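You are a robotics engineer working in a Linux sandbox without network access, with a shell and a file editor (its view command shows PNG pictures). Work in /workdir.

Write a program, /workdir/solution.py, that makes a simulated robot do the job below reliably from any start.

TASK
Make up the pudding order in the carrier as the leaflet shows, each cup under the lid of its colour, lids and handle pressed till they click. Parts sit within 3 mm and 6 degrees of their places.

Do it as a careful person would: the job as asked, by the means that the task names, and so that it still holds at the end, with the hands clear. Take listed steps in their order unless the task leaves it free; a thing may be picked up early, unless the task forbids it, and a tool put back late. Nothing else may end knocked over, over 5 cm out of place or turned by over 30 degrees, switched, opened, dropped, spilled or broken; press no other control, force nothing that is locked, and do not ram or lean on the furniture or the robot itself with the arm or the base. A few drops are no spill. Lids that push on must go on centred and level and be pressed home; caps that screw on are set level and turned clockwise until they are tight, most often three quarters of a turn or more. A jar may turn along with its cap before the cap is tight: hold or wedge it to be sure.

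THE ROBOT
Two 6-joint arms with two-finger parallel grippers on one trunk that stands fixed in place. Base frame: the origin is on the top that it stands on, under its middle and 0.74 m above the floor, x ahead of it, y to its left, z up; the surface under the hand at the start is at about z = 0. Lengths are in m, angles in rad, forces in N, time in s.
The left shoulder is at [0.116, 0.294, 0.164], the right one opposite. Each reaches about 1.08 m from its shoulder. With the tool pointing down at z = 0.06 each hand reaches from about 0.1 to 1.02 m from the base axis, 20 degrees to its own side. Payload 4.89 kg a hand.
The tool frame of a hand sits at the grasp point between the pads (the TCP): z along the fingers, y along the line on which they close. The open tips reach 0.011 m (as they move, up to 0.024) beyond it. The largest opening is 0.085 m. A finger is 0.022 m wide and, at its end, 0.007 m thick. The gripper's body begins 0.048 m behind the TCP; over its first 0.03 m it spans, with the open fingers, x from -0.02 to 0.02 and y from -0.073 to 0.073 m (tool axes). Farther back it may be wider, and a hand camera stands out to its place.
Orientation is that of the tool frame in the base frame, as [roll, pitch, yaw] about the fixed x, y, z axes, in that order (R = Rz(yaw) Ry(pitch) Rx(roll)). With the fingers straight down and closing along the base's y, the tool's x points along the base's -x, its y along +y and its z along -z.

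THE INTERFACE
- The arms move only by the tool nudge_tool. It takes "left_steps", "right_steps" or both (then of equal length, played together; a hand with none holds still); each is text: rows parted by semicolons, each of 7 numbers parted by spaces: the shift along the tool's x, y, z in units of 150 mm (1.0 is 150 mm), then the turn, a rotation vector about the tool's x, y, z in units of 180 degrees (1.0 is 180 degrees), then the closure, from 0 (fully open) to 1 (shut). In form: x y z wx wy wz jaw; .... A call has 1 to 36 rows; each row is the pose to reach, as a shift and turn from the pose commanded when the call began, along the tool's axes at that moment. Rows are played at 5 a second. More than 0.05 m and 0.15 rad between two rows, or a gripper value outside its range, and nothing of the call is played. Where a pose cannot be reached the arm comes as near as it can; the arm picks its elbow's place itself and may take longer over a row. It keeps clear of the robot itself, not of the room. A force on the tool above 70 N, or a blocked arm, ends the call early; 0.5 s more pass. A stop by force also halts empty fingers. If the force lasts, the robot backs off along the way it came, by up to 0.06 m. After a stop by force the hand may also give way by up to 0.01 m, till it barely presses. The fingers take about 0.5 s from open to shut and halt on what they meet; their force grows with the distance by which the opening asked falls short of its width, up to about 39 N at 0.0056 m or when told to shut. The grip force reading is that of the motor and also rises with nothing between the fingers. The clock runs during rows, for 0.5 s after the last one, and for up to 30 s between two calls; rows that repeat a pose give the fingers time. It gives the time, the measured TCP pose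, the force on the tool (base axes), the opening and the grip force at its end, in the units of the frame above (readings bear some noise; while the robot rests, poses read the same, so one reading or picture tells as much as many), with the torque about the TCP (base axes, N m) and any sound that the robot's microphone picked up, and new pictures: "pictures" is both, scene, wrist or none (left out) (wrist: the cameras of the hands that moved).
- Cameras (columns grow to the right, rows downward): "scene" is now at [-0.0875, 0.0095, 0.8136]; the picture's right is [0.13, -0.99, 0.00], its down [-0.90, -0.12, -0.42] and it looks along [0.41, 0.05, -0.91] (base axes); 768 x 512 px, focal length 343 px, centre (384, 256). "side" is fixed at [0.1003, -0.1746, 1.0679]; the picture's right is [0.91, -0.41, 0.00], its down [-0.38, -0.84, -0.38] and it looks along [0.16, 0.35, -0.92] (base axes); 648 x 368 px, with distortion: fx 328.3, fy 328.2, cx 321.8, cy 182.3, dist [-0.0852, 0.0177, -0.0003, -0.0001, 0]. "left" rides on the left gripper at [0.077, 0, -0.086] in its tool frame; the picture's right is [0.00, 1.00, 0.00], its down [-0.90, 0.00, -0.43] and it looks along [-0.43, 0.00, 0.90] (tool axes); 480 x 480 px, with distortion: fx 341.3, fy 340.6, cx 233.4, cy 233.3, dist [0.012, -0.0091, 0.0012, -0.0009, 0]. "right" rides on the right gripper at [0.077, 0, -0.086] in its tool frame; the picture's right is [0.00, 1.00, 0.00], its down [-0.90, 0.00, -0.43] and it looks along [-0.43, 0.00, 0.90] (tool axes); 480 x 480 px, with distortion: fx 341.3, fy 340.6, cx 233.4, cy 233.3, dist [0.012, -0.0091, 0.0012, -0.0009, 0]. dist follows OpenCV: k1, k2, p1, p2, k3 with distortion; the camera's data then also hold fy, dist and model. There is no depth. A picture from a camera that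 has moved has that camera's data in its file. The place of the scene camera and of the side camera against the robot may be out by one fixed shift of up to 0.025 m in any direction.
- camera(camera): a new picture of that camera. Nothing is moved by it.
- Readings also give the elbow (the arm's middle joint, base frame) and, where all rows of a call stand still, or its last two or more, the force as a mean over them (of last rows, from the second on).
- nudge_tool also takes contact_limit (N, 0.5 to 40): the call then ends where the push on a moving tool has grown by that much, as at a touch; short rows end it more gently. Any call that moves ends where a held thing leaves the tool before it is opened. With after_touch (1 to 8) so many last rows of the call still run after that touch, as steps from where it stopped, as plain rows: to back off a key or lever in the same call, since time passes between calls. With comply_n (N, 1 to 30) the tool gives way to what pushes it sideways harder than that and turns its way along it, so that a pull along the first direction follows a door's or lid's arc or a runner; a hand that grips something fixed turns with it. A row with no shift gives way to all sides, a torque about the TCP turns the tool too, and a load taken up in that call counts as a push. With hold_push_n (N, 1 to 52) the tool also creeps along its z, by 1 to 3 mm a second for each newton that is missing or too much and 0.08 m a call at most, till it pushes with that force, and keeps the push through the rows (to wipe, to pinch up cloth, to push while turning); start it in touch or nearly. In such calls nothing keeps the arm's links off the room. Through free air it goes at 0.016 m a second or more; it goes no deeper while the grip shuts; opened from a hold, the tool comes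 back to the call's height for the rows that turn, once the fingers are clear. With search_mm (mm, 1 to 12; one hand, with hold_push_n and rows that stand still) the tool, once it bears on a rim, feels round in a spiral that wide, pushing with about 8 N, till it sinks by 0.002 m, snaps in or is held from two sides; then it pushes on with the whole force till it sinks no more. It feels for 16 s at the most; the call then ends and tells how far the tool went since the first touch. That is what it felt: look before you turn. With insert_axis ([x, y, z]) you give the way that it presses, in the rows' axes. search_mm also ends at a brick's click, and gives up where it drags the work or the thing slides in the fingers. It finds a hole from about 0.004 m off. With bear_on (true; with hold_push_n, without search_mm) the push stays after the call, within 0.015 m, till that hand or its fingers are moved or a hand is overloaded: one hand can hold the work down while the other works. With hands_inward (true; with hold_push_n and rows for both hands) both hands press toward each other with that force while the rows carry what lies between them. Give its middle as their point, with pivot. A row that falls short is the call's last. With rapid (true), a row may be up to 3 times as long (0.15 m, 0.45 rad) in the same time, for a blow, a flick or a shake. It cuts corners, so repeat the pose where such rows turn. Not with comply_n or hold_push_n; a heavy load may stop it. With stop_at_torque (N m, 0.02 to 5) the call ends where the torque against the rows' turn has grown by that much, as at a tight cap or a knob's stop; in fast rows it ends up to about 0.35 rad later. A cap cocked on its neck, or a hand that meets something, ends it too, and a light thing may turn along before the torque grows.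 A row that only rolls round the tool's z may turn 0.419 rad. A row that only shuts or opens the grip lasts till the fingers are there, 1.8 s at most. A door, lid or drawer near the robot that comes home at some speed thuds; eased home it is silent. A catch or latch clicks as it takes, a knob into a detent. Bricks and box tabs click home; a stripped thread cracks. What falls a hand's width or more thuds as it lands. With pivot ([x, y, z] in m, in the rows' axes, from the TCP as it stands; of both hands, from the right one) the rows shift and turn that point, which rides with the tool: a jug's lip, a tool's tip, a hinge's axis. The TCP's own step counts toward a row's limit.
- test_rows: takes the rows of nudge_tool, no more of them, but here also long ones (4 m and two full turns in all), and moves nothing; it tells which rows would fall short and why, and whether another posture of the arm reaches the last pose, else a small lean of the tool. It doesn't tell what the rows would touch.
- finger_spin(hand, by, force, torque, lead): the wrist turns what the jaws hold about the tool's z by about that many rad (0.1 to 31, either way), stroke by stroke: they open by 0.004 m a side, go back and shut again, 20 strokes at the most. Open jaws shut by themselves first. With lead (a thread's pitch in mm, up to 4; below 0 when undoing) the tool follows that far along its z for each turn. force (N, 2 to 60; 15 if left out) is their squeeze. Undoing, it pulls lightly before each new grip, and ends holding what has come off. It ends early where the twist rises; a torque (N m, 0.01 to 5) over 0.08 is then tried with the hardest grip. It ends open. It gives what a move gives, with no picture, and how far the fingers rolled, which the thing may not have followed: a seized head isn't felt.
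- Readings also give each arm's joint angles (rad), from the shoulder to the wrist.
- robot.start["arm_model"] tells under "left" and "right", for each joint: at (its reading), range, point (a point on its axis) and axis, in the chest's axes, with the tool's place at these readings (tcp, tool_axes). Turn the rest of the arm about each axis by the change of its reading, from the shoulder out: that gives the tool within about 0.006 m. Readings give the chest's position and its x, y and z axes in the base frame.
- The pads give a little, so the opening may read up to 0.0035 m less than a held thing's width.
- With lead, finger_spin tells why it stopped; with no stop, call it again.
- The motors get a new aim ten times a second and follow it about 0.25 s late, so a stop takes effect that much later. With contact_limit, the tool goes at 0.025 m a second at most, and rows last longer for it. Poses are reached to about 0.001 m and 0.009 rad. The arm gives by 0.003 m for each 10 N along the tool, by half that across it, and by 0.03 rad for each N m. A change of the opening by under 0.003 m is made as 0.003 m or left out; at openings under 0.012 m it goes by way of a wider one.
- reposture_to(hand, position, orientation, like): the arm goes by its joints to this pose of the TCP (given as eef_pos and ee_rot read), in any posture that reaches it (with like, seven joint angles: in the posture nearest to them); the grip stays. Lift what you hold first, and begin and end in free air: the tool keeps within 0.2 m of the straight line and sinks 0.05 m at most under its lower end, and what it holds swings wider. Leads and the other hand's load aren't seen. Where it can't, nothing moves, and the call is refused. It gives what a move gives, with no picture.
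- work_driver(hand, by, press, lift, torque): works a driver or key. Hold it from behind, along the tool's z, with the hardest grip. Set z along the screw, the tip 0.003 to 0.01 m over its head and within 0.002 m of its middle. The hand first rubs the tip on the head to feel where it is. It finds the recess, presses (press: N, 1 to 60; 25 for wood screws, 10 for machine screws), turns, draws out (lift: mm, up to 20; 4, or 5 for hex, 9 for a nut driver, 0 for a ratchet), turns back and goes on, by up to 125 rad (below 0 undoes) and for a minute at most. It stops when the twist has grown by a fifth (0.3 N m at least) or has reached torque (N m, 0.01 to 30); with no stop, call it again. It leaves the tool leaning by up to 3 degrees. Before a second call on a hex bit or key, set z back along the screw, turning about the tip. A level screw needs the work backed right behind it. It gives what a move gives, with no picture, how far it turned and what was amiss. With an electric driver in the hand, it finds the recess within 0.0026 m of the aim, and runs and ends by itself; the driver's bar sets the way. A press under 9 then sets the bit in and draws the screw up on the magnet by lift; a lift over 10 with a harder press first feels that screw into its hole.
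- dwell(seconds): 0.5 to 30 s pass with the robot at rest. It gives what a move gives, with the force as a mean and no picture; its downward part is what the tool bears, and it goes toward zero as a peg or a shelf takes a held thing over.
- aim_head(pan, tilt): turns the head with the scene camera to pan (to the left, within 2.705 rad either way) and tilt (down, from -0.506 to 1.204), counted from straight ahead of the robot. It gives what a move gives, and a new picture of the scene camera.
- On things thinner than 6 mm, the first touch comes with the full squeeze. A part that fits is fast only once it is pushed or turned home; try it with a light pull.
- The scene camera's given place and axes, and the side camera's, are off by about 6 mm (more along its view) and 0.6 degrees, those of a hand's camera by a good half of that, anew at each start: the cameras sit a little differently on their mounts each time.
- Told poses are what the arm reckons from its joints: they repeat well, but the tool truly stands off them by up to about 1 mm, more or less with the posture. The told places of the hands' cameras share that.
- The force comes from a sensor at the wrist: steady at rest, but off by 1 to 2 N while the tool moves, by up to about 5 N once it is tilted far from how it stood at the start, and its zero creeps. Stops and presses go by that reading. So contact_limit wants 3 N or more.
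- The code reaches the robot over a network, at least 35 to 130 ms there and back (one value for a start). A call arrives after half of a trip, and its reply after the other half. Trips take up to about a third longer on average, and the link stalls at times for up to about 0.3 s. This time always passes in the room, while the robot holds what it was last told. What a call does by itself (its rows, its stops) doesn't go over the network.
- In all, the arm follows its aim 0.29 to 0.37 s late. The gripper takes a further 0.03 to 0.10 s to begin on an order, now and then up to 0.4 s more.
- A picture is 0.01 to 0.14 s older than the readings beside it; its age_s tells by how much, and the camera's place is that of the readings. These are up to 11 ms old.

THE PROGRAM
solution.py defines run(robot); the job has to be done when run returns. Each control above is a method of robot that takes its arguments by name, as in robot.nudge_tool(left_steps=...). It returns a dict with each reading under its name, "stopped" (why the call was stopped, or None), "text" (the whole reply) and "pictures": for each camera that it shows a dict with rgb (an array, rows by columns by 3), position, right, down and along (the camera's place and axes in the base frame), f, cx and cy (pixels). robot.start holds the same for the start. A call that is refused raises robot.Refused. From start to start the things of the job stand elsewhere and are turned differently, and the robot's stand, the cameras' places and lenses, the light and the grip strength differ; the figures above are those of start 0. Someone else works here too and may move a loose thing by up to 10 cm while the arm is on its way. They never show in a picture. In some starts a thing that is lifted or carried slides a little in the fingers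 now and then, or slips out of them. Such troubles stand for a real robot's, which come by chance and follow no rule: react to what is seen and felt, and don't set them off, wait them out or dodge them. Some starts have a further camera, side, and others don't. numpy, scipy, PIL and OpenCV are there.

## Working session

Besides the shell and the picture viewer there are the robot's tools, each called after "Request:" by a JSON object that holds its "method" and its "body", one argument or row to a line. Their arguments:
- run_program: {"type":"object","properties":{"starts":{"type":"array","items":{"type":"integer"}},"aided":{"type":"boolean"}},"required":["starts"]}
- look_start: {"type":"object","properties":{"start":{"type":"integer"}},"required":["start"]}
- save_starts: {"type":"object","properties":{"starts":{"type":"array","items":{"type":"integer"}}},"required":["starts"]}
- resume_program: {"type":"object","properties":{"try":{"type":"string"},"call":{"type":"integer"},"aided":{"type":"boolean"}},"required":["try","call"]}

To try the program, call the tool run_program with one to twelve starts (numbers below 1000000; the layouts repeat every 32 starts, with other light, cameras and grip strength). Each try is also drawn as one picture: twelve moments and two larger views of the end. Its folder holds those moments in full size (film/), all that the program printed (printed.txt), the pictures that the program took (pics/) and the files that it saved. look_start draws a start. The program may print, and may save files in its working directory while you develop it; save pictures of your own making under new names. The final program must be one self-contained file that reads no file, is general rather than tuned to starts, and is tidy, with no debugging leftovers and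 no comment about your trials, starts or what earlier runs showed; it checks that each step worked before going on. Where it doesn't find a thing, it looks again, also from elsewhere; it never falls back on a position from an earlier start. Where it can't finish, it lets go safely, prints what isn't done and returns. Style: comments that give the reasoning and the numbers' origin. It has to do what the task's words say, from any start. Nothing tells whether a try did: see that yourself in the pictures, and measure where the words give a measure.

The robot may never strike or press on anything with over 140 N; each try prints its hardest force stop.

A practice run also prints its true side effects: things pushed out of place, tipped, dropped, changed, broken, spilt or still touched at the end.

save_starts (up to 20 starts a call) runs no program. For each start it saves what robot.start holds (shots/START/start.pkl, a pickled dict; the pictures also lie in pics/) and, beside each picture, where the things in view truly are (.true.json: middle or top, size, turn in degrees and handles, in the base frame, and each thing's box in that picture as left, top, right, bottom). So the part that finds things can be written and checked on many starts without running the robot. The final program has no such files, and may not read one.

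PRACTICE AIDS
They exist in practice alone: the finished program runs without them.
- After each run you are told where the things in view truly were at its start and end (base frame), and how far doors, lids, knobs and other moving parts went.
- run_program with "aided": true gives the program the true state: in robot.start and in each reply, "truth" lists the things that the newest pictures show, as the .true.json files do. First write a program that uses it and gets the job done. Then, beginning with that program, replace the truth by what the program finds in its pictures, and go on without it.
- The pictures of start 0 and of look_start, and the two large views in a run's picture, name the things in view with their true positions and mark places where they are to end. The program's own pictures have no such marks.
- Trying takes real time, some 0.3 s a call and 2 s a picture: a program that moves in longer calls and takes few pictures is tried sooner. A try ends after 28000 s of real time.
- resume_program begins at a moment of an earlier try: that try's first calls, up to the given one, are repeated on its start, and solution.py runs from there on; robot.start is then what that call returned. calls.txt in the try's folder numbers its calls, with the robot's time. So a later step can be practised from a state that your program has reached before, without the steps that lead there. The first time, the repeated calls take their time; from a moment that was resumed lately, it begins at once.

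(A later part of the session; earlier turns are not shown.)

```bash
cd /workdir && ls && wc -l parts/* && cat parts/a_geo.py parts/b_things.py
```

```text
aided.sh
an4.py
cs.py
cs2.py
dbg.py
devfoot.py
e1.py
e2.py
e3.py
e4.py
explib.py
fake.py
fall.sh
g.py
kin0.py
lay.py
layouts.json
lg.py
m.py
mklay.py
mont.py
mont2.py
notes.txt
off.py
old
p.sh
parts
pics
runs
shots
solution.py
start0
stub.py
stub_eyes.py
t1.py
t10.py
t11.py
t11.sh
t12.py
t13.py
t2.py
t3.py
t4.py
t5.py
t6.py
t7.py
t8.py
t9.py
t9.sh
t9s.py
v
  196 parts/a_geo.py
  124 parts/b_things.py
  224 parts/c_see.py
  296 parts/c_track.py
  292 parts/d_motion.py
  581 parts/e_task.py
 1713 total
import contextlib
import itertools
from collections import namedtuple

import cv2
import numpy as np
from scipy.spatial.transform import Rotation

PI = np.pi
HANDS = ("left", "right")


# ----------------------------------------------------------------------------
# Poses: 4 x 4 matrices, singly or in stacks
# ----------------------------------------------------------------------------

def shift(x=0.0, y=0.0, z=0.0):
    x, y, z = np.broadcast_arrays(x, y, z)
    pose = np.tile(np.eye(4), x.shape + (1, 1))
    pose[..., :3, 3] = np.stack([x, y, z], -1)
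    return pose


def turn(axis, angle):
    i, j = {"x": (1, 2), "y": (2, 0), "z": (0, 1)}[axis]
    pose = np.tile(np.eye(4), np.shape(angle) + (1, 1))
    pose[..., i, i] = pose[..., j, j] = np.cos(angle)
    pose[..., j, i] = np.sin(angle)
    pose[..., i, j] = -np.sin(angle)
    return pose


def from_vector(vector):
    """The pose of a shift (first three numbers) and a rotation vector (last three)."""
    pose = shift(*vector[:3])
    pose[:3, :3] = Rotation.from_rotvec(vector[3:]).as_matrix()
    return pose


def to_vector(pose):
    return np.concatenate([pose[..., :3, 3], Rotation.from_matrix(pose[..., :3, :3]).as_rotvec()], -1)


def inverse(pose):
    return np.linalg.inv(pose)


def apply(pose, points):
    return points @ np.swapaxes(pose[..., :3, :3], -1, -2) + pose[..., None, :3, 3]


def norm(vectors):
    return np.sqrt(np.sum(np.square(vectors), -1))


def unit(vectors):
    return vectors / np.maximum(norm(vectors), 1e-12)[..., None]


def wrap(angle, period=2 * PI):
    return (angle + period / 2) % period - period / 2


def heading(pose):
    return np.arctan2(pose[..., 1, 0], pose[..., 0, 0])


def slant(pose):
    """The angle between a thing's own z axis and the vertical."""
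    return np.arccos(np.clip(pose[..., 2, 2], -1, 1))


def downward(yaw=0.0, lean=0.0):
    """Fingers down. At yaw 0 the camera is on the robot's side; a positive lean raises it."""
    return turn("z", yaw) @ turn("y", PI + np.asarray(lean))


def grid(*axes):
    """Every combination of the values, one to a row."""
    return np.stack(np.meshgrid(*axes, indexing="ij"), -1).reshape(-1, len(axes))


def segment_distance(points, start, end):
    along = end - start
    share = np.sum((points - start) * along, -1) / np.maximum(np.sum(along * along, -1), 1e-12)
    return norm(points - start - np.clip(share, 0, 1)[..., None] * along)


# ----------------------------------------------------------------------------
# The robot's shape and kinematics
# ----------------------------------------------------------------------------

# Link lengths as robot.start["arm_model"] gives them: upper arm, forearm, the wrist's offset
# to the side, the link between the wrist's axes, and from there to the grasp point.
UPPER_ARM, FOREARM, WRIST_SIDE, WRIST_LINK, TOOL_LENGTH = 0.425, 0.392, 0.134, 0.1, 0.242
FULL_OPENING = 0.085
MIRROR = np.diag([1.0, -1.0, 1.0, 1.0])

# A hand's camera in the tool frame, and the middle of the part of its view that no finger hides.
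CAMERA_PLACE, CLEAR_SIGHT = np.array([0.077, 0.0, -0.086]), np.array([-0.26, 0.0, 0.966])

# The post of the head as capsules (start, end, radius): foot, plate and pole.
HEAD_POST = [(np.array(start), np.array(end), radius) for start, end, radius in (
    ((0.0, 0.0, 0.0), (0.0, 0.0, 0.08), 0.047),
    ((0.045, 0.0, 0.125), (-0.09, 0.0, 0.125), 0.03),
    ((-0.01, 0.0, 0.13), (-0.12, 0.0, 0.8), 0.025))]


def tip_reach(opening):
    """How far the tips stand beyond the grasp point: they swing on a 57 mm link."""
    return np.sqrt(0.057 ** 2 - (opening / 2 - 0.0055) ** 2) - 0.0325


def hand_balls(opening):
    """The gripper as balls (x, y, z, radius) in the tool frame, measured from side views."""
    inner, tip = opening / 2, tip_reach(opening)
    knuckle = np.array([0.0, 0.06, -0.072 - 0.3 * opening])
    joint = np.array([0.0, inner + 0.017, tip - 0.051])
    finger = [(x, inner + out, tip, 0.0) for x in (-0.011, 0.011) for out in (0.0, 0.007)]
    finger += [(x, inner + 0.0035, tip - 0.004, 0.004) for x in (-0.007, 0.0, 0.007)]
    finger += [(x, inner + 0.0065, tip - back, 0.0065)
               for x in (-0.005, 0.005) for back in (0.012, 0.022, 0.032)]
    finger += [(*(joint + share * (knuckle - joint)), 0.013) for share in (0, 0.33, 0.67, 1)]
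    finger += [(0.0, inner / 2 + 0.013, tip / 2 - 0.06, 0.018), (0.0, 0.022, -0.075, 0.024)]
    finger = np.array(finger)
    body = [(0, 0, -0.115, 0.041), (0, 0, -0.145, 0.041),
            (0.083, 0, -0.099, 0.021), (0.055, 0, -0.112, 0.013),      # camera and its stalk
            (-0.042, 0, -0.097, 0.023), (-0.042, 0, -0.112, 0.023)]    # box at the back
    return np.vstack([finger, finger * [1, -1, 1, 1], body])


# Which of those balls make convex pieces: each finger's end and its links; body, camera and box.
FINGER_PIECES = [slice(0, 14), slice(13, 19), slice(19, 33), slice(32, 38)]
BODY_PIECES = [slice(38, 40), slice(40, 42), slice(42, 44)]


class Kinematics:
    """One arm in its usual posture: elbow up, wrist outward. The left mirrors the right."""

    def __init__(self, start, hand):
        model = start["arm_model"][hand]
        self.shoulder = np.array(start["chest position"]) + model["point"][0]
        self.limits = np.delete(np.array(model["range"]), 2, 0)
        self.side = 1.0 if hand == "right" else -1.0

    def solve(self, tool):
        """Joint angles for tool poses, and each pose's distance (rad) from the joints' ends."""
        local = shift(*-self.shoulder) @ tool
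        if self.side < 0:
            local = MIRROR @ local @ MIRROR
        wrist = local[..., :3, 3] - TOOL_LENGTH * local[..., :3, 2]
        out = np.sqrt(np.maximum(wrist[..., 0] ** 2 + wrist[..., 1] ** 2 - WRIST_SIDE ** 2, 1e-9))
        swing = wrap(np.arctan2(wrist[..., 1], wrist[..., 0]) - np.arctan2(WRIST_SIDE, out))
        rest = turn("z", -swing) @ local @ turn("y", PI)
        pitch = np.arctan2(rest[..., 0, 2], rest[..., 2, 2])
        sideways = np.arcsin(np.clip(-rest[..., 1, 2], -1, 1))
        roll = -np.arctan2(rest[..., 1, 0], rest[..., 1, 1])
        ahead = out - WRIST_LINK * np.cos(pitch)
        up = wrist[..., 2] + WRIST_LINK * np.sin(pitch)
        elbow = np.arccos(np.clip((ahead ** 2 + up ** 2 - UPPER_ARM ** 2 - FOREARM ** 2)
                                  / (2 * UPPER_ARM * FOREARM), -1, 1))
        lift = np.arctan2(ahead, up) - np.arctan2(FOREARM * np.sin(elbow),
                                                  UPPER_ARM + FOREARM * np.cos(elbow))
        joints = np.stack([swing, lift, elbow, lift + elbow - pitch, PI / 2 - sideways, roll], -1)
        slack = np.minimum(joints - self.limits[:, 0], self.limits[:, 1] - joints).min(-1)
        # The singular postures count as ends too: wrist stretched, wrist over the base, arm straight.
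        slack = np.minimum.reduce([slack, 1.25 - np.abs(sideways), 4 * (out - 0.05), elbow - 0.2])
        return joints, slack

    def links(self, joints):
        """Capsules (start, end, radius) from the pedestal out to the flange."""
        swing, lift, elbow, bend, twist, _ = np.moveaxis(joints, -1, 0)
        zero = np.zeros_like(swing)
        forward = np.stack([np.cos(swing), self.side * np.sin(swing), zero], -1)
        inward = np.stack([-np.sin(swing), self.side * np.cos(swing), zero], -1)
        up = np.stack([zero, zero, zero + 1], -1)

        def direction(angle):
            return np.sin(angle)[..., None] * forward + np.cos(angle)[..., None] * up

        pitch = lift + elbow - bend
        base = self.shoulder + 0 * up
        at_elbow = base + UPPER_ARM * direction(lift)
        at_wrist = at_elbow + FOREARM * direction(lift + elbow)
        first = at_wrist + WRIST_SIDE * inward
        second = first + WRIST_LINK * direction(pitch + PI / 2)
        along = np.cos(twist)[..., None] * inward - np.sin(twist)[..., None] * direction(pitch)
        return [(base - 0.164 * up, base - 0.1 * up, 0.075),
                (base - 0.1 * up, base + 0.02 * up, 0.06),
                (base + 0.04 * inward, base + 0.158 * inward, 0.06),
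                (base + 0.138 * inward, at_elbow + 0.138 * inward, 0.05),
                (at_elbow + 0.027 * inward, at_elbow + 0.147 * inward, 0.058),
                (at_elbow + 0.007 * inward, at_wrist + 0.007 * inward, 0.04),
                (at_wrist - 0.013 * inward, first, 0.042),
                (first - 0.1 * (second - first), second, 0.042),
                (second - 0.02 * along, second + 0.08 * along, 0.042)]


# ----------------------------------------------------------------------------
# The things of the job. Each one's frame has its origin under its middle when it stands upright.
# Sizes are measured in rectified close-ups and between the jaws.
# ----------------------------------------------------------------------------

# The carrier has its x along the labelled front, and -y toward it.
CARRIER_HALF, CARRIER_TOP, CARRIER_FLOOR = 0.092, 0.03, 0.004
WELL_PITCH, WELL_RADIUS, SOCKET_RADIUS = 0.046, 0.0277, 0.014
SLOT_Y, SLOT_HALF = -0.077, 0.0115
LID_SEAT = 0.06              # a lid that has clicked reaches 4 mm down over the cup's rim
LEAFLET_LEAN = 0.52          # its sheet leans back by 30 degrees from its front edge

# The leaflet's steps 2 to 5 in their order, with the wells that its view from above gives them.
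WELLS = {"yellow": (-1, 1), "green": (1, 1), "pink": (-1, -1), "brown": (1, -1)}

# Solids as rounded prisms: half width in x and in y, corner radius, bottom, top.
SOLIDS = {
    "carrier": [(CARRIER_HALF, CARRIER_HALF, 0.009, 0.0, CARRIER_TOP)],
    "cup": [(0.031, 0.031, 0.031, 0.045, 0.06), (0.028, 0.028, 0.028, 0.022, 0.045),
            (0.025, 0.025, 0.025, 0.0, 0.022)],
    "lid": [(0.034, 0.034, 0.034, 0.0, 0.006), (0.027, 0.027, 0.027, 0.006, 0.016)],
    "spoons": [(0.0095, 0.0095, 0.001, 0.0, 0.055), (0.0088, 0.007, 0.001, 0.055, 0.088)],
    "handle": [(0.012, 0.012, 0.012, 0.0, 0.032), (0.007, 0.007, 0.007, 0.032, 0.104),
               (0.04, 0.008, 0.002, 0.104, 0.12)],
    "holder": [(0.03, 0.03, 0.03, 0.0, 0.003), (0.017, 0.017, 0.017, 0.0, 0.02)],
    "leaflet": [(0.21, 0.0965, 0.001, 0.0, 0.265)],
}

# The ways in which a thing can rest on the table, the right way up first. Lying, the cup and
# the handle are propped by their wider end.
RESTS = {kind: [np.eye(4)] for kind in SOLIDS}
RESTS["cup"] += [shift(0, 0, 0.0228) @ turn("x", 1.44), shift(0, 0, 0.06) @ turn("x", PI)]
RESTS["lid"] += [shift(0, 0, 0.016) @ turn("x", PI)]
RESTS["spoons"] += [shift(0, 0, 0.0095) @ turn("x", PI / 2) @ turn("z", spin) for spin in (0, PI / 2)]
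RESTS["handle"] += [shift(0, 0, 0.013) @ turn("x", 1.61)]


def ring(radius, height, count):
    angle = np.arange(count) * 2 * PI / count
    return np.stack([radius * np.cos(angle), radius * np.sin(angle), np.full(count, height)], -1)


def with_radius(points, radius):
    return np.hstack([points, np.full((len(points), 1), radius)])


# What a carried thing takes up, as balls.
CARRIED = {
    "cup": with_radius(np.vstack([ring(0.014, 0.01, 8), ring(0.021, 0.05, 8)]), 0.012),
    "lid": with_radius(ring(0.027, 0.007, 12), 0.008),
    "spoons": with_radius(np.linspace((0, 0, 0.01), (0, 0, 0.08), 5), 0.013),
    "handle": with_radius(np.vstack([np.linspace((0, 0, 0.01), (0, 0, 0.1), 6),
                                     np.linspace((-0.032, 0, 0.112), (0.032, 0, 0.112), 4)]), 0.012),
}


class Thing:
    def __init__(self, kind, colour=None, seat=None):
        self.kind, self.colour = kind, colour
        self.name = f"{colour} {kind}" if colour else kind
        self.seat = seat         # where it belongs, in the carrier's frame
        self.pose = None         # in the base frame; None while its place is not known
        self.grip = None         # in the tool frame while it is held
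        self.seated = False
        self.last_place = None   # where to begin looking once it is lost
        self.middle = np.array([0, 0, max(solid[4] for solid in SOLIDS[kind]) / 2])
        # The turns about its own axis that leave it the same.
        count = {"cup": 24, "lid": 24, "holder": 24, "spoons": 2, "handle": 2}.get(kind, 1)
        self.spins = turn("z", np.arange(count) * 2 * PI / count)
        self.round = count > 2

    @property
    def place(self):
        """Where its middle is."""
        return apply(self.pose, self.middle[None])[0]

    def lose(self):
        if self.pose is not None:
            self.last_place = self.place
        self.pose, self.grip, self.seated = None, None, False

    def distance(self, points):
        """Signed distance of points from the thing's surface."""
        x, y, z = np.moveaxis(apply(inverse(self.pose), points), -1, 0)
        nearest = np.inf
        for half_x, half_y, corner, bottom, top in SOLIDS[self.kind]:
            dx, dy = np.abs(x) - half_x + corner, np.abs(y) - half_y + corner
            side = (np.hypot(np.maximum(dx, 0), np.maximum(dy, 0))
                    + np.minimum(np.maximum(dx, dy), 0) - corner)
            end = np.maximum(bottom - z, z - top)
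            nearest = np.minimum(nearest, np.hypot(np.maximum(side, 0), np.maximum(end, 0))
                                 + np.minimum(np.maximum(side, end), 0))
        if self.kind == "leaflet":
            front = SOLIDS["leaflet"][0][1]
            nearest = np.maximum(nearest, z * np.sin(LEAFLET_LEAN) - (y + front) * np.cos(LEAFLET_LEAN))
        return nearest


class World:
    """What the robot believes about the table."""

    def __init__(self):
        self.carrier, self.leaflet, self.holder = Thing("carrier"), Thing("leaflet"), Thing("holder")
        wells = {colour: np.multiply(well, WELL_PITCH) for colour, well in WELLS.items()}
        self.cups = {colour: Thing("cup", colour, shift(*at, CARRIER_FLOOR)) for colour, at in wells.items()}
        self.lids = {colour: Thing("lid", colour, shift(*at, LID_SEAT)) for colour, at in wells.items()}
        self.spoons = Thing("spoons", seat=shift(0, SLOT_Y, CARRIER_FLOOR))
        self.handle = Thing("handle", seat=shift(0, 0, CARRIER_FLOOR))
        self.parts = [*self.cups.values(), *self.lids.values(), self.spoons, self.handle]
        self.things = [self.leaflet, self.carrier, *self.parts, self.holder]

    def seat_of(self, part):
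        return self.carrier.pose @ part.seat

    def follow_carrier(self):
        """What sits in the carrier goes where the carrier goes."""
        for part in self.parts:
            if part.seated:
                part.pose = None if self.carrier.pose is None else self.seat_of(part)

    def known(self):
        return [thing for thing in self.things if thing.pose is not None]
```

```bash
cd /workdir && cat parts/c_see.py
```

```text
# ----------------------------------------------------------------------------
# Seeing, with the cameras of the hands. Colours propose where a thing is; then the outline
# of its model is laid on the edges in the pictures.
# ----------------------------------------------------------------------------

def loft(profile, core=(0.0, 0.0), at=(0.0, 0.0)):
    """Points on a convex solid: a rectangle of half widths core, rounded by each (radius, height), in mm."""
    circle = ring(1, 0, 48) @ turn("z", PI / 48)[:3, :3]
    return np.vstack([np.sign(circle) * (*core, 0) + radius * circle + (*at, height)
                      for radius, height in profile]) / 1000


def sheet(half_width, front, height):
    return np.array([(x, z * np.tan(LEAFLET_LEAN) - front, z) for x in (-half_width, half_width) for z in (0, height)])


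# A thing shows as convex pieces, each of one material; "own" is a cup's or a lid's colour.
# A mark lies on the face of the thing, so its outline shows even within the other pieces.
Piece = namedtuple("Piece", "points material mark", defaults=[False])
PIECES = {
    "carrier": [Piece(loft([(8.8, 0.5), (8.8, 30)], (83.2, 83.2)), "grey"),
                Piece(loft([(13.8, 30)]), "hole", True),
                Piece(loft([(0.1, 30)], (11.1, 11.1), (0, -77)), "hole", True),
                *(Piece(loft([(27.6, 30)], at=np.multiply(well, 46)), "hole", True) for well in WELLS.values())],
    "cup": [Piece(loft([(20.5, 0), (23, 4.4), (29.7, 58)]), "own"),
            Piece(loft([(30.9, 58.2), (30.9, 59.7)]), "pale", True)],
    "lid": [Piece(loft([(33.4, 0), (33.4, 3.7), (32, 5.5)]), "own"),
            Piece(loft([(26.5, 6), (25.8, 15), (24.8, 16.2)]), "own")],
    "spoons": [Piece(loft([(0.5, 1), (0.5, 55)], (8.6, 8.6)), "pale"),
               Piece(np.vstack([loft([(0.1, 63.5), (0.1, 82.4)], (8.2, 6.3)), loft([(0.1, 88)], (3.9, 6.3))]), "tan")],
    "handle": [Piece(loft([(11.6, 0.5), (11.6, 26), (7, 33)]), "pale"), Piece(loft([(7, 33), (7, 104)]), "pale"),
               Piece(loft([(0, 104), (3.5, 105.5), (5, 109), (5, 115), (3.5, 118.5), (0, 120)], (35, 3)), "pale")],
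    "holder": [Piece(loft([(30, 0), (30, 4)]), "grey"), Piece(loft([(17, 4), (17, 20)]), "grey")],
    "leaflet": [Piece(sheet(0.21, 0.0965, 0.265), "pale")],
}

# Colours are told as red against green and yellow against blue, relative to the table, which
# cancels each camera's cast. Glare moves a colour straight toward WHITE, so its hue about
# WHITE (degrees) stays; the windows lie between the hues measured on puddings, cups and lids.
WHITE = (0.14, 0.16)
HUES = {"pink": (-25, 31), "brown": (31, 52), "yellow": (52, 90), "green": (90, 178)}
SPHERE = unit(np.array([point for point in itertools.product((-1, 0, 1), repeat=3) if any(point)]))


def ramp(value, low, high):
    return np.clip((value - low) / (high - low), 0, 1)


def sample(image, pixels, outside=0.0):
    flat = pixels.reshape(len(pixels), -1, 2).astype(np.float32)
    values = cv2.remap(image, flat, None, cv2.INTER_LINEAR, borderValue=outside)
    return values.reshape(pixels.shape[:-1] + image.shape[2:])


def hull_of(pixels):
    return cv2.convexHull(pixels.astype(np.float32), returnPoints=False)[:, 0]


def outward(corners):
    """The outward normals of the sides of a hull."""
    sides = np.roll(corners, -1, 0) - corners
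    return unit(sides[:, ::-1] * (1, -1))


class Camera:
    """What is learnt about a hand's camera: how it sits on its mount and how it sees the table."""

    def __init__(self):
        self.mount = np.eye(4)
        self.table = np.empty((0, 3))


class View:
    def __init__(self, camera, arm, picture):
        self.camera = camera
        self.told = shift(*picture["position"])
        self.told[:3, :3] = np.transpose([picture[axis] for axis in ("right", "down", "along")])
        self.focal = np.array([picture["f"], picture.get("fy", picture["f"])])
        self.centre = np.array([picture["cx"], picture["cy"]])
        lens = np.array([[self.focal[0], 0, self.centre[0]], [0, self.focal[1], self.centre[1]], [0, 0, 1]])
        rgb = cv2.undistort(np.float32(picture["rgb"]), lens, np.array(picture.get("dist", [0.0] * 5)))
        self.range = self.robot_range(arm, rgb.shape[:2])
        red, green, blue = np.moveaxis(cv2.GaussianBlur(rgb, (0, 0), 0.7) / self.table_colour(rgb), -1, 0)
        self.colours = np.dstack([(red + green + blue) / 3, red - green, (red + green) / 2 - blue]).astype(np.float32)
        self.materials = self.classify()

    @property
    def pose(self):
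        return self.told @ self.camera.mount

    def local(self, points):
        pose = self.pose
        return (points - pose[:3, 3]) @ pose[:3, :3]

    def project(self, points):
        local = self.local(points)
        return local[..., :2] / np.maximum(local[..., 2:], 0.005) * self.focal + self.centre

    def paint(self, image, points, value):
        points = points[self.local(points)[:, 2] > 0.01]
        if len(points) > 2:
            pixels = self.project(points)
            cv2.fillConvexPoly(image, np.int32(np.round(pixels[hull_of(pixels)])), float(value))

    def robot_range(self, arm, shape):
        """For each pixel, how far the camera sees before the robot is in the way."""
        solids, capsules = [], list(HEAD_POST)
        for each in arm.rig.arms:
            balls = hand_balls(each.width)
            balls[:, :3] = apply(each.pose, balls[:, :3])
            solids += [balls[piece] for piece in (FINGER_PIECES if each is arm else FINGER_PIECES + BODY_PIECES)]
            capsules += each.kinematics.links(each.joints)[:6 if each is arm else None]
        for start, end, radius in capsules:
            line = with_radius(np.linspace(start, end, 6), radius)
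            solids += [line[i:i + 2] for i in range(5)]
        clouds = [(solid[:, None, :3] + (solid[:, None, 3:] + 0.0015) * SPHERE).reshape(-1, 3) for solid in solids]
        image = np.full(shape, 9, np.float32)
        for near, cloud in sorted(((norm(self.local(cloud)).min(), cloud) for cloud in clouds), key=lambda pair: -pair[0]):
            self.paint(image, cloud, near)
        image[:4], image[-4:], image[:, :4], image[:, -4:] = 0, 0, 0, 0
        return image

    def shows(self, points):
        return sample(self.range, self.project(points)) > norm(self.local(points))

    def table_colour(self, rgb):
        """Most of what lies before the robot is bare table, and nothing on it is bluer."""
        spots = grid(np.arange(0.12, 0.46, 0.02), np.arange(-0.46, 0.47, 0.02), [0.0])
        spots = spots[self.shows(spots)]
        if len(spots) and len(self.camera.table) < 1500:
            self.camera.table = np.vstack([self.camera.table, sample(rgb, self.project(spots)) + 1])
        table = self.camera.table if len(self.camera.table) else rgb.reshape(-1, 3) + 1
        blueness = table[:, 2] / table[:, 0]
        table = table[blueness >= np.median(blueness)]
        return np.median(table / table[:, 1:2], 0) * np.median(table[:, 1])

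    def classify(self):
        """How much each pixel looks like each material, from 0 to 1."""
        light, redness, yellowness = np.moveaxis(cv2.GaussianBlur(self.colours, (0, 0), 0.7), -1, 0)
        redness, yellowness = redness / (light + 0.1), yellowness / (light + 0.1)
        strength = np.hypot(redness - WHITE[0], yellowness - WHITE[1])
        hue = np.degrees(np.arctan2(yellowness - WHITE[1], redness - WHITE[0]))
        coloured = ramp(strength, 0.1, 0.2)
        found = {name: coloured * ramp(hue, low - 3, low + 3) * ramp(-hue, -high - 3, -high + 3)
                 for name, (low, high) in HUES.items()}
        # Warmth is 0 on the table, 0.18 on the grey carrier and 0.25 on white plastic and paper.
        warmth = (redness + yellowness) / np.sqrt(2)
        pale = ramp(warmth + 0.1 * light, 0.24, 0.3)
        found["pale"] = pale * (1 - ramp(strength, 0.15, 0.25))
        found["grey"] = np.maximum(ramp(warmth, 0.05, 0.12), ramp(-light, -0.3, -0.2)) * (1 - pale) * (1 - coloured)
        found["tan"] = ramp(strength, 0.08, 0.16) * ramp(-strength, -0.65, -0.5) * ramp(hue, 45, 53) * ramp(-hue, -90, -78)
        found["hole"] = -np.log(np.maximum(light, 0.05)) * 4
        return {name: np.float32(image) for name, image in found.items()}

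    def likeness(self, thing, materials, pixels):
        return sum(sample(self.materials[thing.colour if name == "own" else name], pixels) for name in materials)

    def cover(self, things):
        """For each pixel, the top of the highest of these things there. Seen from above, higher hides lower."""
        image = np.full(self.range.shape, -1, np.float32)
        clouds = [apply(thing.pose, piece.points) for thing in things for piece in PIECES[thing.kind]]
        for cloud in sorted(clouds, key=lambda cloud: cloud[:, 2].max()):
            self.paint(image, cloud, cloud[:, 2].max())
        return cv2.dilate(image, np.ones((5, 5)))

    def outline(self, kind, pose, count, marks=True):
        """About count points along a thing's outline, the outward normal in the picture at each,
        and each one's material."""
        pieces = [piece for piece in PIECES[kind] if marks or piece.material != "hole"]
        hulls = []
        for piece in pieces:
            points = apply(pose, piece.points)
            pixels = self.project(points)
            order = hull_of(pixels)
            corners = points[np.append(order, order[0])]
            lengths = norm(np.cross(np.diff(corners, axis=0), unit(corners[1:] - self.pose[:3, 3])))
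            hulls.append((corners, np.append(0, np.cumsum(lengths)), pixels[order], outward(pixels[order])))
        spacing = sum(hull[1][-1] for hull in hulls) / count
        found = []
        for piece, (corners, run, _, normals) in zip(pieces, hulls):
            stations = np.arange(spacing / 2, run[-1], spacing)
            points = np.stack([np.interp(stations, run, axis) for axis in corners.T], -1)
            pixels, free = self.project(points), np.ones(len(points), bool)
            for _, _, their_corners, their_normals in hulls:
                if their_normals is not normals and not (piece.mark and marks):
                    free &= (pixels @ their_normals.T - np.sum(their_corners * their_normals, -1)).max(-1) > 0.3
            found.append((points[free], normals[np.searchsorted(run, stations[free]) - 1],
                          np.full(free.sum(), piece.material)))
        return [np.concatenate(column) for column in zip(*found)]

    def unhidden(self, points, cover):
        return self.shows(points) & (sample(cover, self.project(points)) < points[..., 2] + 0.002)

    def contrast(self, thing, pose, offsets, depth, cover):
        """For a pose moved by each offset: the share of the outline that has the thing's materials
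        at this depth (m) within it and something else without, and the share that is in sight."""
        points, normals, _ = self.outline(thing.kind, pose, 70, marks=False)
        points = points + offsets[:, None]
        step = normals * (1.5 + depth * self.focal[0] / norm(self.local(points)))[..., None]
        sides = self.project(points) + np.stack([-step, step])
        materials = {piece.material for piece in PIECES[thing.kind]} - {"hole"}
        inner, outer = np.minimum(self.likeness(thing, materials, sides), 1)
        colours = sample(self.colours, sides)
        change = norm(colours[0] - colours[1]) / (colours[0, ..., 0] + 0.15)
        seen = self.unhidden(points, cover)
        return np.stack([seen * inner * np.maximum(1 - outer, 0.5 * ramp(change, 0.05, 0.4)), seen]).mean(-1)

    def edges(self, thing, material, pixels, normals, reach):
        """For each outline pixel, how far out along its normal the best edge lies, and how
        convincing that is: strong, near, and with more of the material on its inner side."""
        steps = np.arange(-reach - 2, reach + 3)
        across = normals[:, ::-1] * (1, -1)
        lines = (pixels[:, None, None] + normals[:, None, None] * steps[:, None, None]
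                 + across[:, None, None] * np.array([-1.5, 0, 1.5])[:, None])
        colours, like = sample(self.colours, lines).mean(2), self.likeness(thing, [material], lines).mean(2)
        slope = norm((colours[:, 2:] - colours[:, :-2]) * (1, 1.5, 1.5)) / (colours[..., :1].mean(1) + 0.15)
        before, peak, after = slope[:, :-2], slope[:, 1:-1], slope[:, 2:]
        fall = np.maximum(like[:, :-4], like[:, 1:-3]) - like[:, 4:]
        worth = (peak >= before) * (peak > after) * peak / (peak + 0.06) * ramp(fall, -0.1, 0.4)
        best = np.arange(len(pixels)), np.argmax(worth * np.exp(-2 * (steps[2:-2] / reach) ** 2), 1)
        between = (after - before)[best] / np.maximum(2 * (2 * peak - before - after)[best], 1e-6)
        return steps[2:-2][best[1]] + np.clip(between, -0.5, 0.5), worth[best]
```

```bash
cd /workdir && cat parts/c_track.py
```

```text
# Things that move as one, the frame in which they may, and how far they are expected to
# (shift in m and turn in rad, along that frame's axes).
Body = namedtuple("Body", "things frame give")
STANDING = np.array([0.02, 0.02, 0.0002, 0.001, 0.001, 0.3])
LYING = np.array([0.02, 0.02, 0.0005, 0.01, 0.01, 0.3])
LOOSE = np.array([0.01, 0.01, 0.003, 0.06, 0.06, 0.3])
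IN_HAND = np.array([0.003, 0.0005, 0.002, 0.03, 0.04, 0.02])       # the pads hold it along y
ON_MOUNT = np.array([0.003, 0.003, 0.004, 0.006, 0.006, 0.006])
WIDE, FINE = (9, 7, 5, 4, 3, 2, 2), (4, 3, 2, 2)                   # reach in pixels, round by round
FOUND = 0.5                  # of contrast; true finds have 0.6 and more
TRACKED, SURE = 0.3, 0.4     # of agreement; a thing that is there has 0.45 and more


class Eyes:
    def __init__(self, rig, world):
        self.rig, self.world = rig, world
        self.cameras = {hand: Camera() for hand in HANDS}

    def snap(self, arm):
        picture = self.rig.call("camera", camera=arm.hand)["pictures"][arm.hand]
        return View(self.cameras[arm.hand], arm, picture)

    def others(self, thing):
        return [other for other in self.world.known() if other is not thing]

    def body(self, thing, give=STANDING):
        things = [thing]
        if thing is self.world.carrier:
            things += [part for part in self.world.parts if part.seated]
        return Body(things, shift(*thing.place), give)

    # -- Fitting --

    def fit(self, bodies, views, reaches, cameras=()):
        """Moves the bodies, and the given cameras on their mounts, until the outlines lie on edges.
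        Returns for each view the agreement, from 0 to 1, and the number of points in sight."""
        traces = []
        for (seen_in, view), (slot, body) in itertools.product(enumerate(views), enumerate(bodies)):
            for thing in body.things:
                points, normals, materials = view.outline(thing.kind, thing.pose, 420 if thing.kind == "carrier" else 160)
                seen = view.shows(points)
                if seen.any():
                    seen &= view.unhidden(points, view.cover(set(self.others(thing)) - {self.world.leaflet}))
                for material in set(materials[seen]):
                    chosen = seen & (materials == material)
                    traces.append((seen_in, slot, thing, material, apply(inverse(thing.pose), points[chosen]), normals[chosen]))
        if not traces:
            return np.zeros((2, len(views)))
        give = np.concatenate([body.give for body in bodies] + [ON_MOUNT] * len(cameras))
        moved = np.zeros(len(give))
        for reach in reaches:
            rows, misses, worths, sources = [], [], [], []
            for seen_in, slot, thing, material, points, normals in traces:
                view, frame = views[seen_in], bodies[slot].frame
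                points = apply(thing.pose, points)
                miss, worth = view.edges(thing, material, view.project(points), normals, reach)
                # How many pixels each point moves along its normal when it is shifted or turned.
                local = view.local(points)
                pull = normals * view.focal / local[:, 2:]
                pull = np.column_stack([pull, -np.sum(pull * local[:, :2], -1) / local[:, 2]])
                row = np.zeros((len(points), len(give) // 6, 6))
                if view.camera in cameras:
                    row[:, len(bodies) + cameras.index(view.camera)] = -np.hstack([pull, np.cross(local, pull)])
                pull = pull @ view.pose[:3, :3].T @ frame[:3, :3]
                row[:, slot] = np.hstack([pull, np.cross(apply(inverse(frame), points), pull)])
                rows.append(row.reshape(len(points), -1) * give)
                misses.append(miss)
                worths.append(worth)
                sources.append(np.full(len(points), seen_in))
            rows, misses, worths, sources = map(np.concatenate, (rows, misses, worths, sources))
            step = np.zeros(len(give))
            for _ in range(4):
                # Neighbouring points err alike, so each counts as if it were 3 pixels off.
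                weights = 0.1 * worths / (1 + ((misses - rows @ step) / (0.35 * reach)) ** 2) ** 2
                step = np.linalg.solve((rows.T * weights) @ rows + np.eye(len(give)), rows.T @ (weights * misses) - moved)
            moved += step
            changes = [from_vector(vector) for vector in (step * give).reshape(-1, 6)]
            for body, change in zip(bodies, changes):
                for thing in body.things:
                    thing.pose = body.frame @ change @ inverse(body.frame) @ thing.pose
            for camera, change in zip(cameras, changes[len(bodies):]):
                camera.mount = camera.mount @ change
        counts = np.bincount(sources, minlength=len(views))
        agreement = np.bincount(sources, worths * (np.abs(misses - rows @ step) < 2), len(views))
        return np.stack([agreement / np.maximum(counts, 1), counts])

    def settle(self, body, views, reaches=WIDE):
        """Fits one body; returns the agreement over all the views."""
        self.fit([body], views, reaches)
        agreement, counts = self.fit([body], views, FINE)
        return agreement @ counts / (counts.sum() + 10)

    def calibrate(self, views):
        """Finds how the cameras sit, from things seen from many sides. Returns whether every
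        view of the carrier agrees, as it would not if the carrier had been moved meanwhile."""
        world, cameras = self.world, list(self.cameras.values())
        self.fit([self.body(world.carrier)], views, (14, 12, 9, *WIDE), cameras)
        bodies = [self.body(thing, LYING if thing is world.handle else STANDING) for thing in self.others(world.leaflet)]
        self.fit(bodies, views, WIDE)
        self.fit(bodies, views, FINE, cameras)
        agreement, counts = self.fit([self.body(world.carrier)], views, FINE)
        return agreement[counts > 150].min(initial=1) > TRACKED

    # -- Searching --

    def seeds(self, thing, views, around=None):
        """The spots whose colour in the views stands out most as the thing's."""
        if thing is self.world.leaflet:
            return grid([0.6], (-0.24, -0.08, 0.08, 0.24), thing.middle[2:])     # it stands beyond the work
        material = {"cup": "own", "lid": "own", "spoons": "tan"}.get(thing.kind, PIECES[thing.kind][0].material)
        height = {"spoons": 0.07, "handle": 0.012}.get(thing.kind, thing.middle[2])
        xs, ys = np.arange(-0.04, 0.68, 0.005), np.arange(-0.68, 0.68, 0.005)
        spots = grid(xs, ys, [height]).reshape(len(xs), len(ys), 3)
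        votes = np.zeros((2, len(xs), len(ys)))
        for view in views:
            seen = view.unhidden(spots, view.cover(self.others(thing)))
            votes += [seen * view.likeness(thing, [material], view.project(spots)), seen]
        share, size = votes[0] / (votes[1] + 0.7), SOLIDS[thing.kind][0][0] / 0.005
        peaks = cv2.GaussianBlur(share, (0, 0), size / 2) - cv2.GaussianBlur(share, (0, 0), 2 * size)
        if around is not None:
            peaks[norm(spots[..., :2] - around[:2]) > 0.1] = 0
        for other in self.others(thing):
            if thing.colour and other.colour == thing.colour and not other.seated:
                peaks[norm(spots[..., :2] - other.place[:2]) < 0.03] = 0
        found = []
        while len(found) < 4 and peaks.max() > 0.06:
            found.append(spots[np.unravel_index(peaks.argmax(), peaks.shape)])
            peaks[norm(spots - found[-1]) < 0.025 + 0.005 * size] = 0
        return found

    def best_pose(self, thing, poses, offsets, depth, views):
        """Of the poses, each moved by each offset, the one of most contrast: (contrast, pose)."""
        covers = [view.cover(self.others(thing)) for view in views]
        sums = np.array([sum(view.contrast(thing, pose, offsets, depth, cover) for view, cover in zip(views, covers))
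                         for pose in poses])
        contrast = sums[:, 0] / (sums[:, 1] + 0.3)
        best, offset = np.unravel_index(contrast.argmax(), contrast.shape)
        return contrast.max(), shift(*offsets[offset]) @ poses[best]

    def near(self, thing, seed, rests, views):
        """The best match round a seed, resting in one of these ways: (contrast, pose)."""
        views = sorted((view for view in views if view.shows(seed[None])[0] or thing is self.world.leaflet),
                       key=lambda view: norm(view.local(seed)))[:6]
        if len(views) < 2:
            return 0, None
        reach = {"leaflet": 0.085, "carrier": 0.04, "handle": 0.045}.get(thing.kind, 0.025)
        poses = []
        for rest in rests:
            if thing is self.world.leaflet:
                yaws = np.arange(-0.48, 0.49, 0.08) - PI / 2
            elif abs(rest[2, 2]) < 0.9:
                yaws = np.arange(0, 2 * PI, PI / 12)
            else:
                yaws = [0.0] if thing.round else np.arange(0, PI if len(thing.spins) == 2 else PI / 2, PI / 16)
            centred = shift(*-apply(rest, thing.middle[None])[0, :2]) @ rest
            poses += list(shift(*seed[:2]) @ turn("z", yaws) @ centred)
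        line = np.linspace(-reach, reach, 13)
        _, pose = self.best_pose(thing, poses, grid(line, line, [0.0]), reach / 9, views)
        middle = shift(*apply(pose, thing.middle[None])[0])
        poses = [pose] if len(yaws) == 1 and len(rests) == 1 else middle @ turn("z", np.linspace(-0.12, 0.12, 7)) @ inverse(middle) @ pose
        return self.best_pose(thing, poses, grid(line[::2], line[::2], [0.0]) / 7, 0.003, views)

    def face_carrier(self, views):
        """The carrier's outline is the same from all four sides. Its dark slot tells its front,
        and so do the colours of the cups that are in it."""
        poses = self.world.carrier.pose @ turn("z", np.arange(4) * PI / 2)
        slots = apply(poses, np.array([(x, SLOT_Y, CARRIER_TOP) for x in (0, -0.02, 0.02)]))
        votes = np.zeros(4)
        for view in views:
            dark = sample(view.materials["hole"], view.project(slots))
            votes += view.shows(slots).all(1) * np.clip(dark[:, 0] - dark[:, 1:].mean(1), -1, 1)
            for cup in self.world.cups.values():
                if cup.seated:
                    tops = apply(poses @ cup.seat, ring(0.015, 0.056, 6))
                    votes += (view.shows(tops) * view.likeness(cup, ["own"], view.project(tops))).mean(1)
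        self.world.carrier.pose = poses[votes.argmax()]

    def search(self, views):
        """Finds, as they are set out, the things that have not been seen yet. The big ones come
        first, since they hide others and the leaflet shows pictures of them."""
        world = self.world
        for group in ([world.leaflet], [world.carrier], world.parts[:-2], [world.handle, world.holder, world.spoons]):
            matches = [(*self.near(thing, seed, RESTS[thing.kind][-1:] if thing is world.handle else [np.eye(4)], views), thing)
                       for thing in group if thing.pose is None and thing.last_place is None
                       for seed in self.seeds(thing, views)]
            for contrast, pose, thing in sorted(matches, key=lambda match: -match[0]):
                self.log(thing, contrast, pose)
                if contrast > FOUND and thing.pose is None and self.has_room(thing, pose):
                    thing.pose = pose
                    if thing is world.carrier:
                        self.face_carrier(views)

    def log(self, *a): pass

    def has_room(self, thing, pose):
        """A lid and a cup of one colour can pass for each other, but not in the same spot."""
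        middle = apply(pose, thing.middle[None])
        return all(other.distance(middle)[0] > (0.025 if thing.colour and other.colour == thing.colour else 0)
                   for other in self.others(thing))

    def examine(self, thing, views, spot):
        """Finds a thing near a spot, however it lies, on the table or on top of the carrier."""
        carrier, best = self.world.carrier, (SURE, None)
        for seed in self.seeds(thing, views, spot)[:2] + [spot]:
            floors = [0.0]
            if thing.seat is not None and carrier.pose is not None and carrier.distance(seed[None] * (1, 1, 0))[0] < 0.03:
                floors += [CARRIER_FLOOR, CARRIER_TOP, LID_SEAT, LID_SEAT + 0.016]
            for floor, rest in itertools.product(floors, RESTS[thing.kind]):
                contrast, thing.pose = self.near(thing, seed, [shift(0, 0, floor) @ rest], views)
                if contrast > 0.6 * FOUND:
                    # It lies flat unless it agrees clearly better when it is free to lean on something.
                    for give, doubt in ((STANDING, 0.0), (LOOSE, 0.05)):
                        agreement = self.settle(self.body(thing, give), views) - doubt
                        self.log(thing, contrast, thing.pose, agreement)
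                        if agreement > best[0] and self.has_room(thing, thing.pose):
                            best = agreement, thing.pose
                thing.pose = None
        thing.pose = best[1]
        if thing is carrier and thing.pose is not None:
            self.face_carrier(views)
            self.world.follow_carrier()

    # -- Keeping track --

    def refind(self, body, views, poses, offsets):
        """Fits a body from where it is thought to be, and again from the best of some other places;
        keeps the second fit only if it is clearly better. Returns the agreement."""
        start = [thing.pose for thing in body.things]
        agreement, stayed = self.settle(body, views), [thing.pose for thing in body.things]
        change = self.best_pose(body.things[0], poses, offsets, 0.002, views)[1] @ inverse(start[0])
        for thing, pose in zip(body.things, start):
            thing.pose = change @ pose
        if (better := self.settle(body, views)) > max(agreement + 0.05, SURE):
            return better
        for thing, pose in zip(body.things, stayed):
            thing.pose = pose
        return agreement

    def follow_grip(self, arm, views):
        """A held part may have slid or swung between the pads. Each fit sets out from the grip as
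        it was taken, or as it was after a clear slide, so that errors do not add up."""
        part, tool, grip = arm.load, arm.pose, arm.firm_grip
        part.pose = tool @ grip
        across = abs(grip[0, 2]) > 0.7           # held by its stem, it can roll and slide lengthwise
        poses = [tool @ turn("y", swing) @ turn("x", roll) @ grip
                 for swing, roll in grid(np.linspace(-0.36, 0.36, 7), (0, -0.2, 0.2) if across else (0,))]
        offsets = grid(np.arange(-20, 21) if across else np.arange(-7, 8), [0], np.arange(-1, 11)) * 0.002
        agreement = self.refind(Body([part], tool, IN_HAND), views, poses, offsets @ tool[:3, :3].T)
        part.grip = inverse(tool) @ part.pose
        change = to_vector(part.grip @ inverse(grip))
        if agreement > SURE and (norm(change[:3]) > 0.003 or norm(change[3:]) > 0.06):
            arm.firm_grip = part.grip
        return agreement

    def track(self, thing, views):
        """Brings a thing's place up to date, or gives it up as lost."""
        line = np.arange(-0.016, 0.017, 0.002)
        yaws = [0.0] if thing.round else np.arange(-8, 8) * PI / 16 if thing.kind == "spoons" else (-0.08, 0.0, 0.08)
        middle = shift(*thing.place)
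        poses = middle @ turn("z", yaws) @ inverse(middle) @ thing.pose
        agreement = self.refind(self.body(thing), views, poses, grid(line, line, [0.0]))
        if agreement < TRACKED:
            thing.lose()
        self.world.follow_carrier()
        return agreement

    def review(self, views):
        """Tracks every loose thing that is in sight."""
        for thing in self.world.known():
            if not thing.seated and thing.grip is None:
                showing = [view for view in views if view.shows(thing.place[None])[0]]
                if showing:
                    self.track(thing, sorted(showing, key=lambda view: norm(view.local(thing.place)))[:5])

    def watch(self, arm, thing=None):
        """One picture from a hand, to follow what it holds and one more thing."""
        view = self.snap(arm)
        if arm.load:
            self.follow_grip(arm, [view])
        if thing is not None and thing is arm.other.load:
            self.follow_grip(arm.other, [view, self.snap(arm.other)])
        elif thing is not None:
            self.track(thing, [view])
        return view

    def misfit(self, part, views):
        """How a part stands against its place in the carrier, as the shift of its middle and a
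        rotation vector; None if it is not to be seen there."""
        part.pose = seat = self.world.seat_of(part)
        agreement = self.settle(self.body(part, LOOSE), views)
        middle = shift(*part.middle)
        error, part.pose = to_vector(inverse(seat @ middle) @ part.pose @ middle), seat
        error[5] *= not part.round
        return error if agreement > TRACKED else None
```

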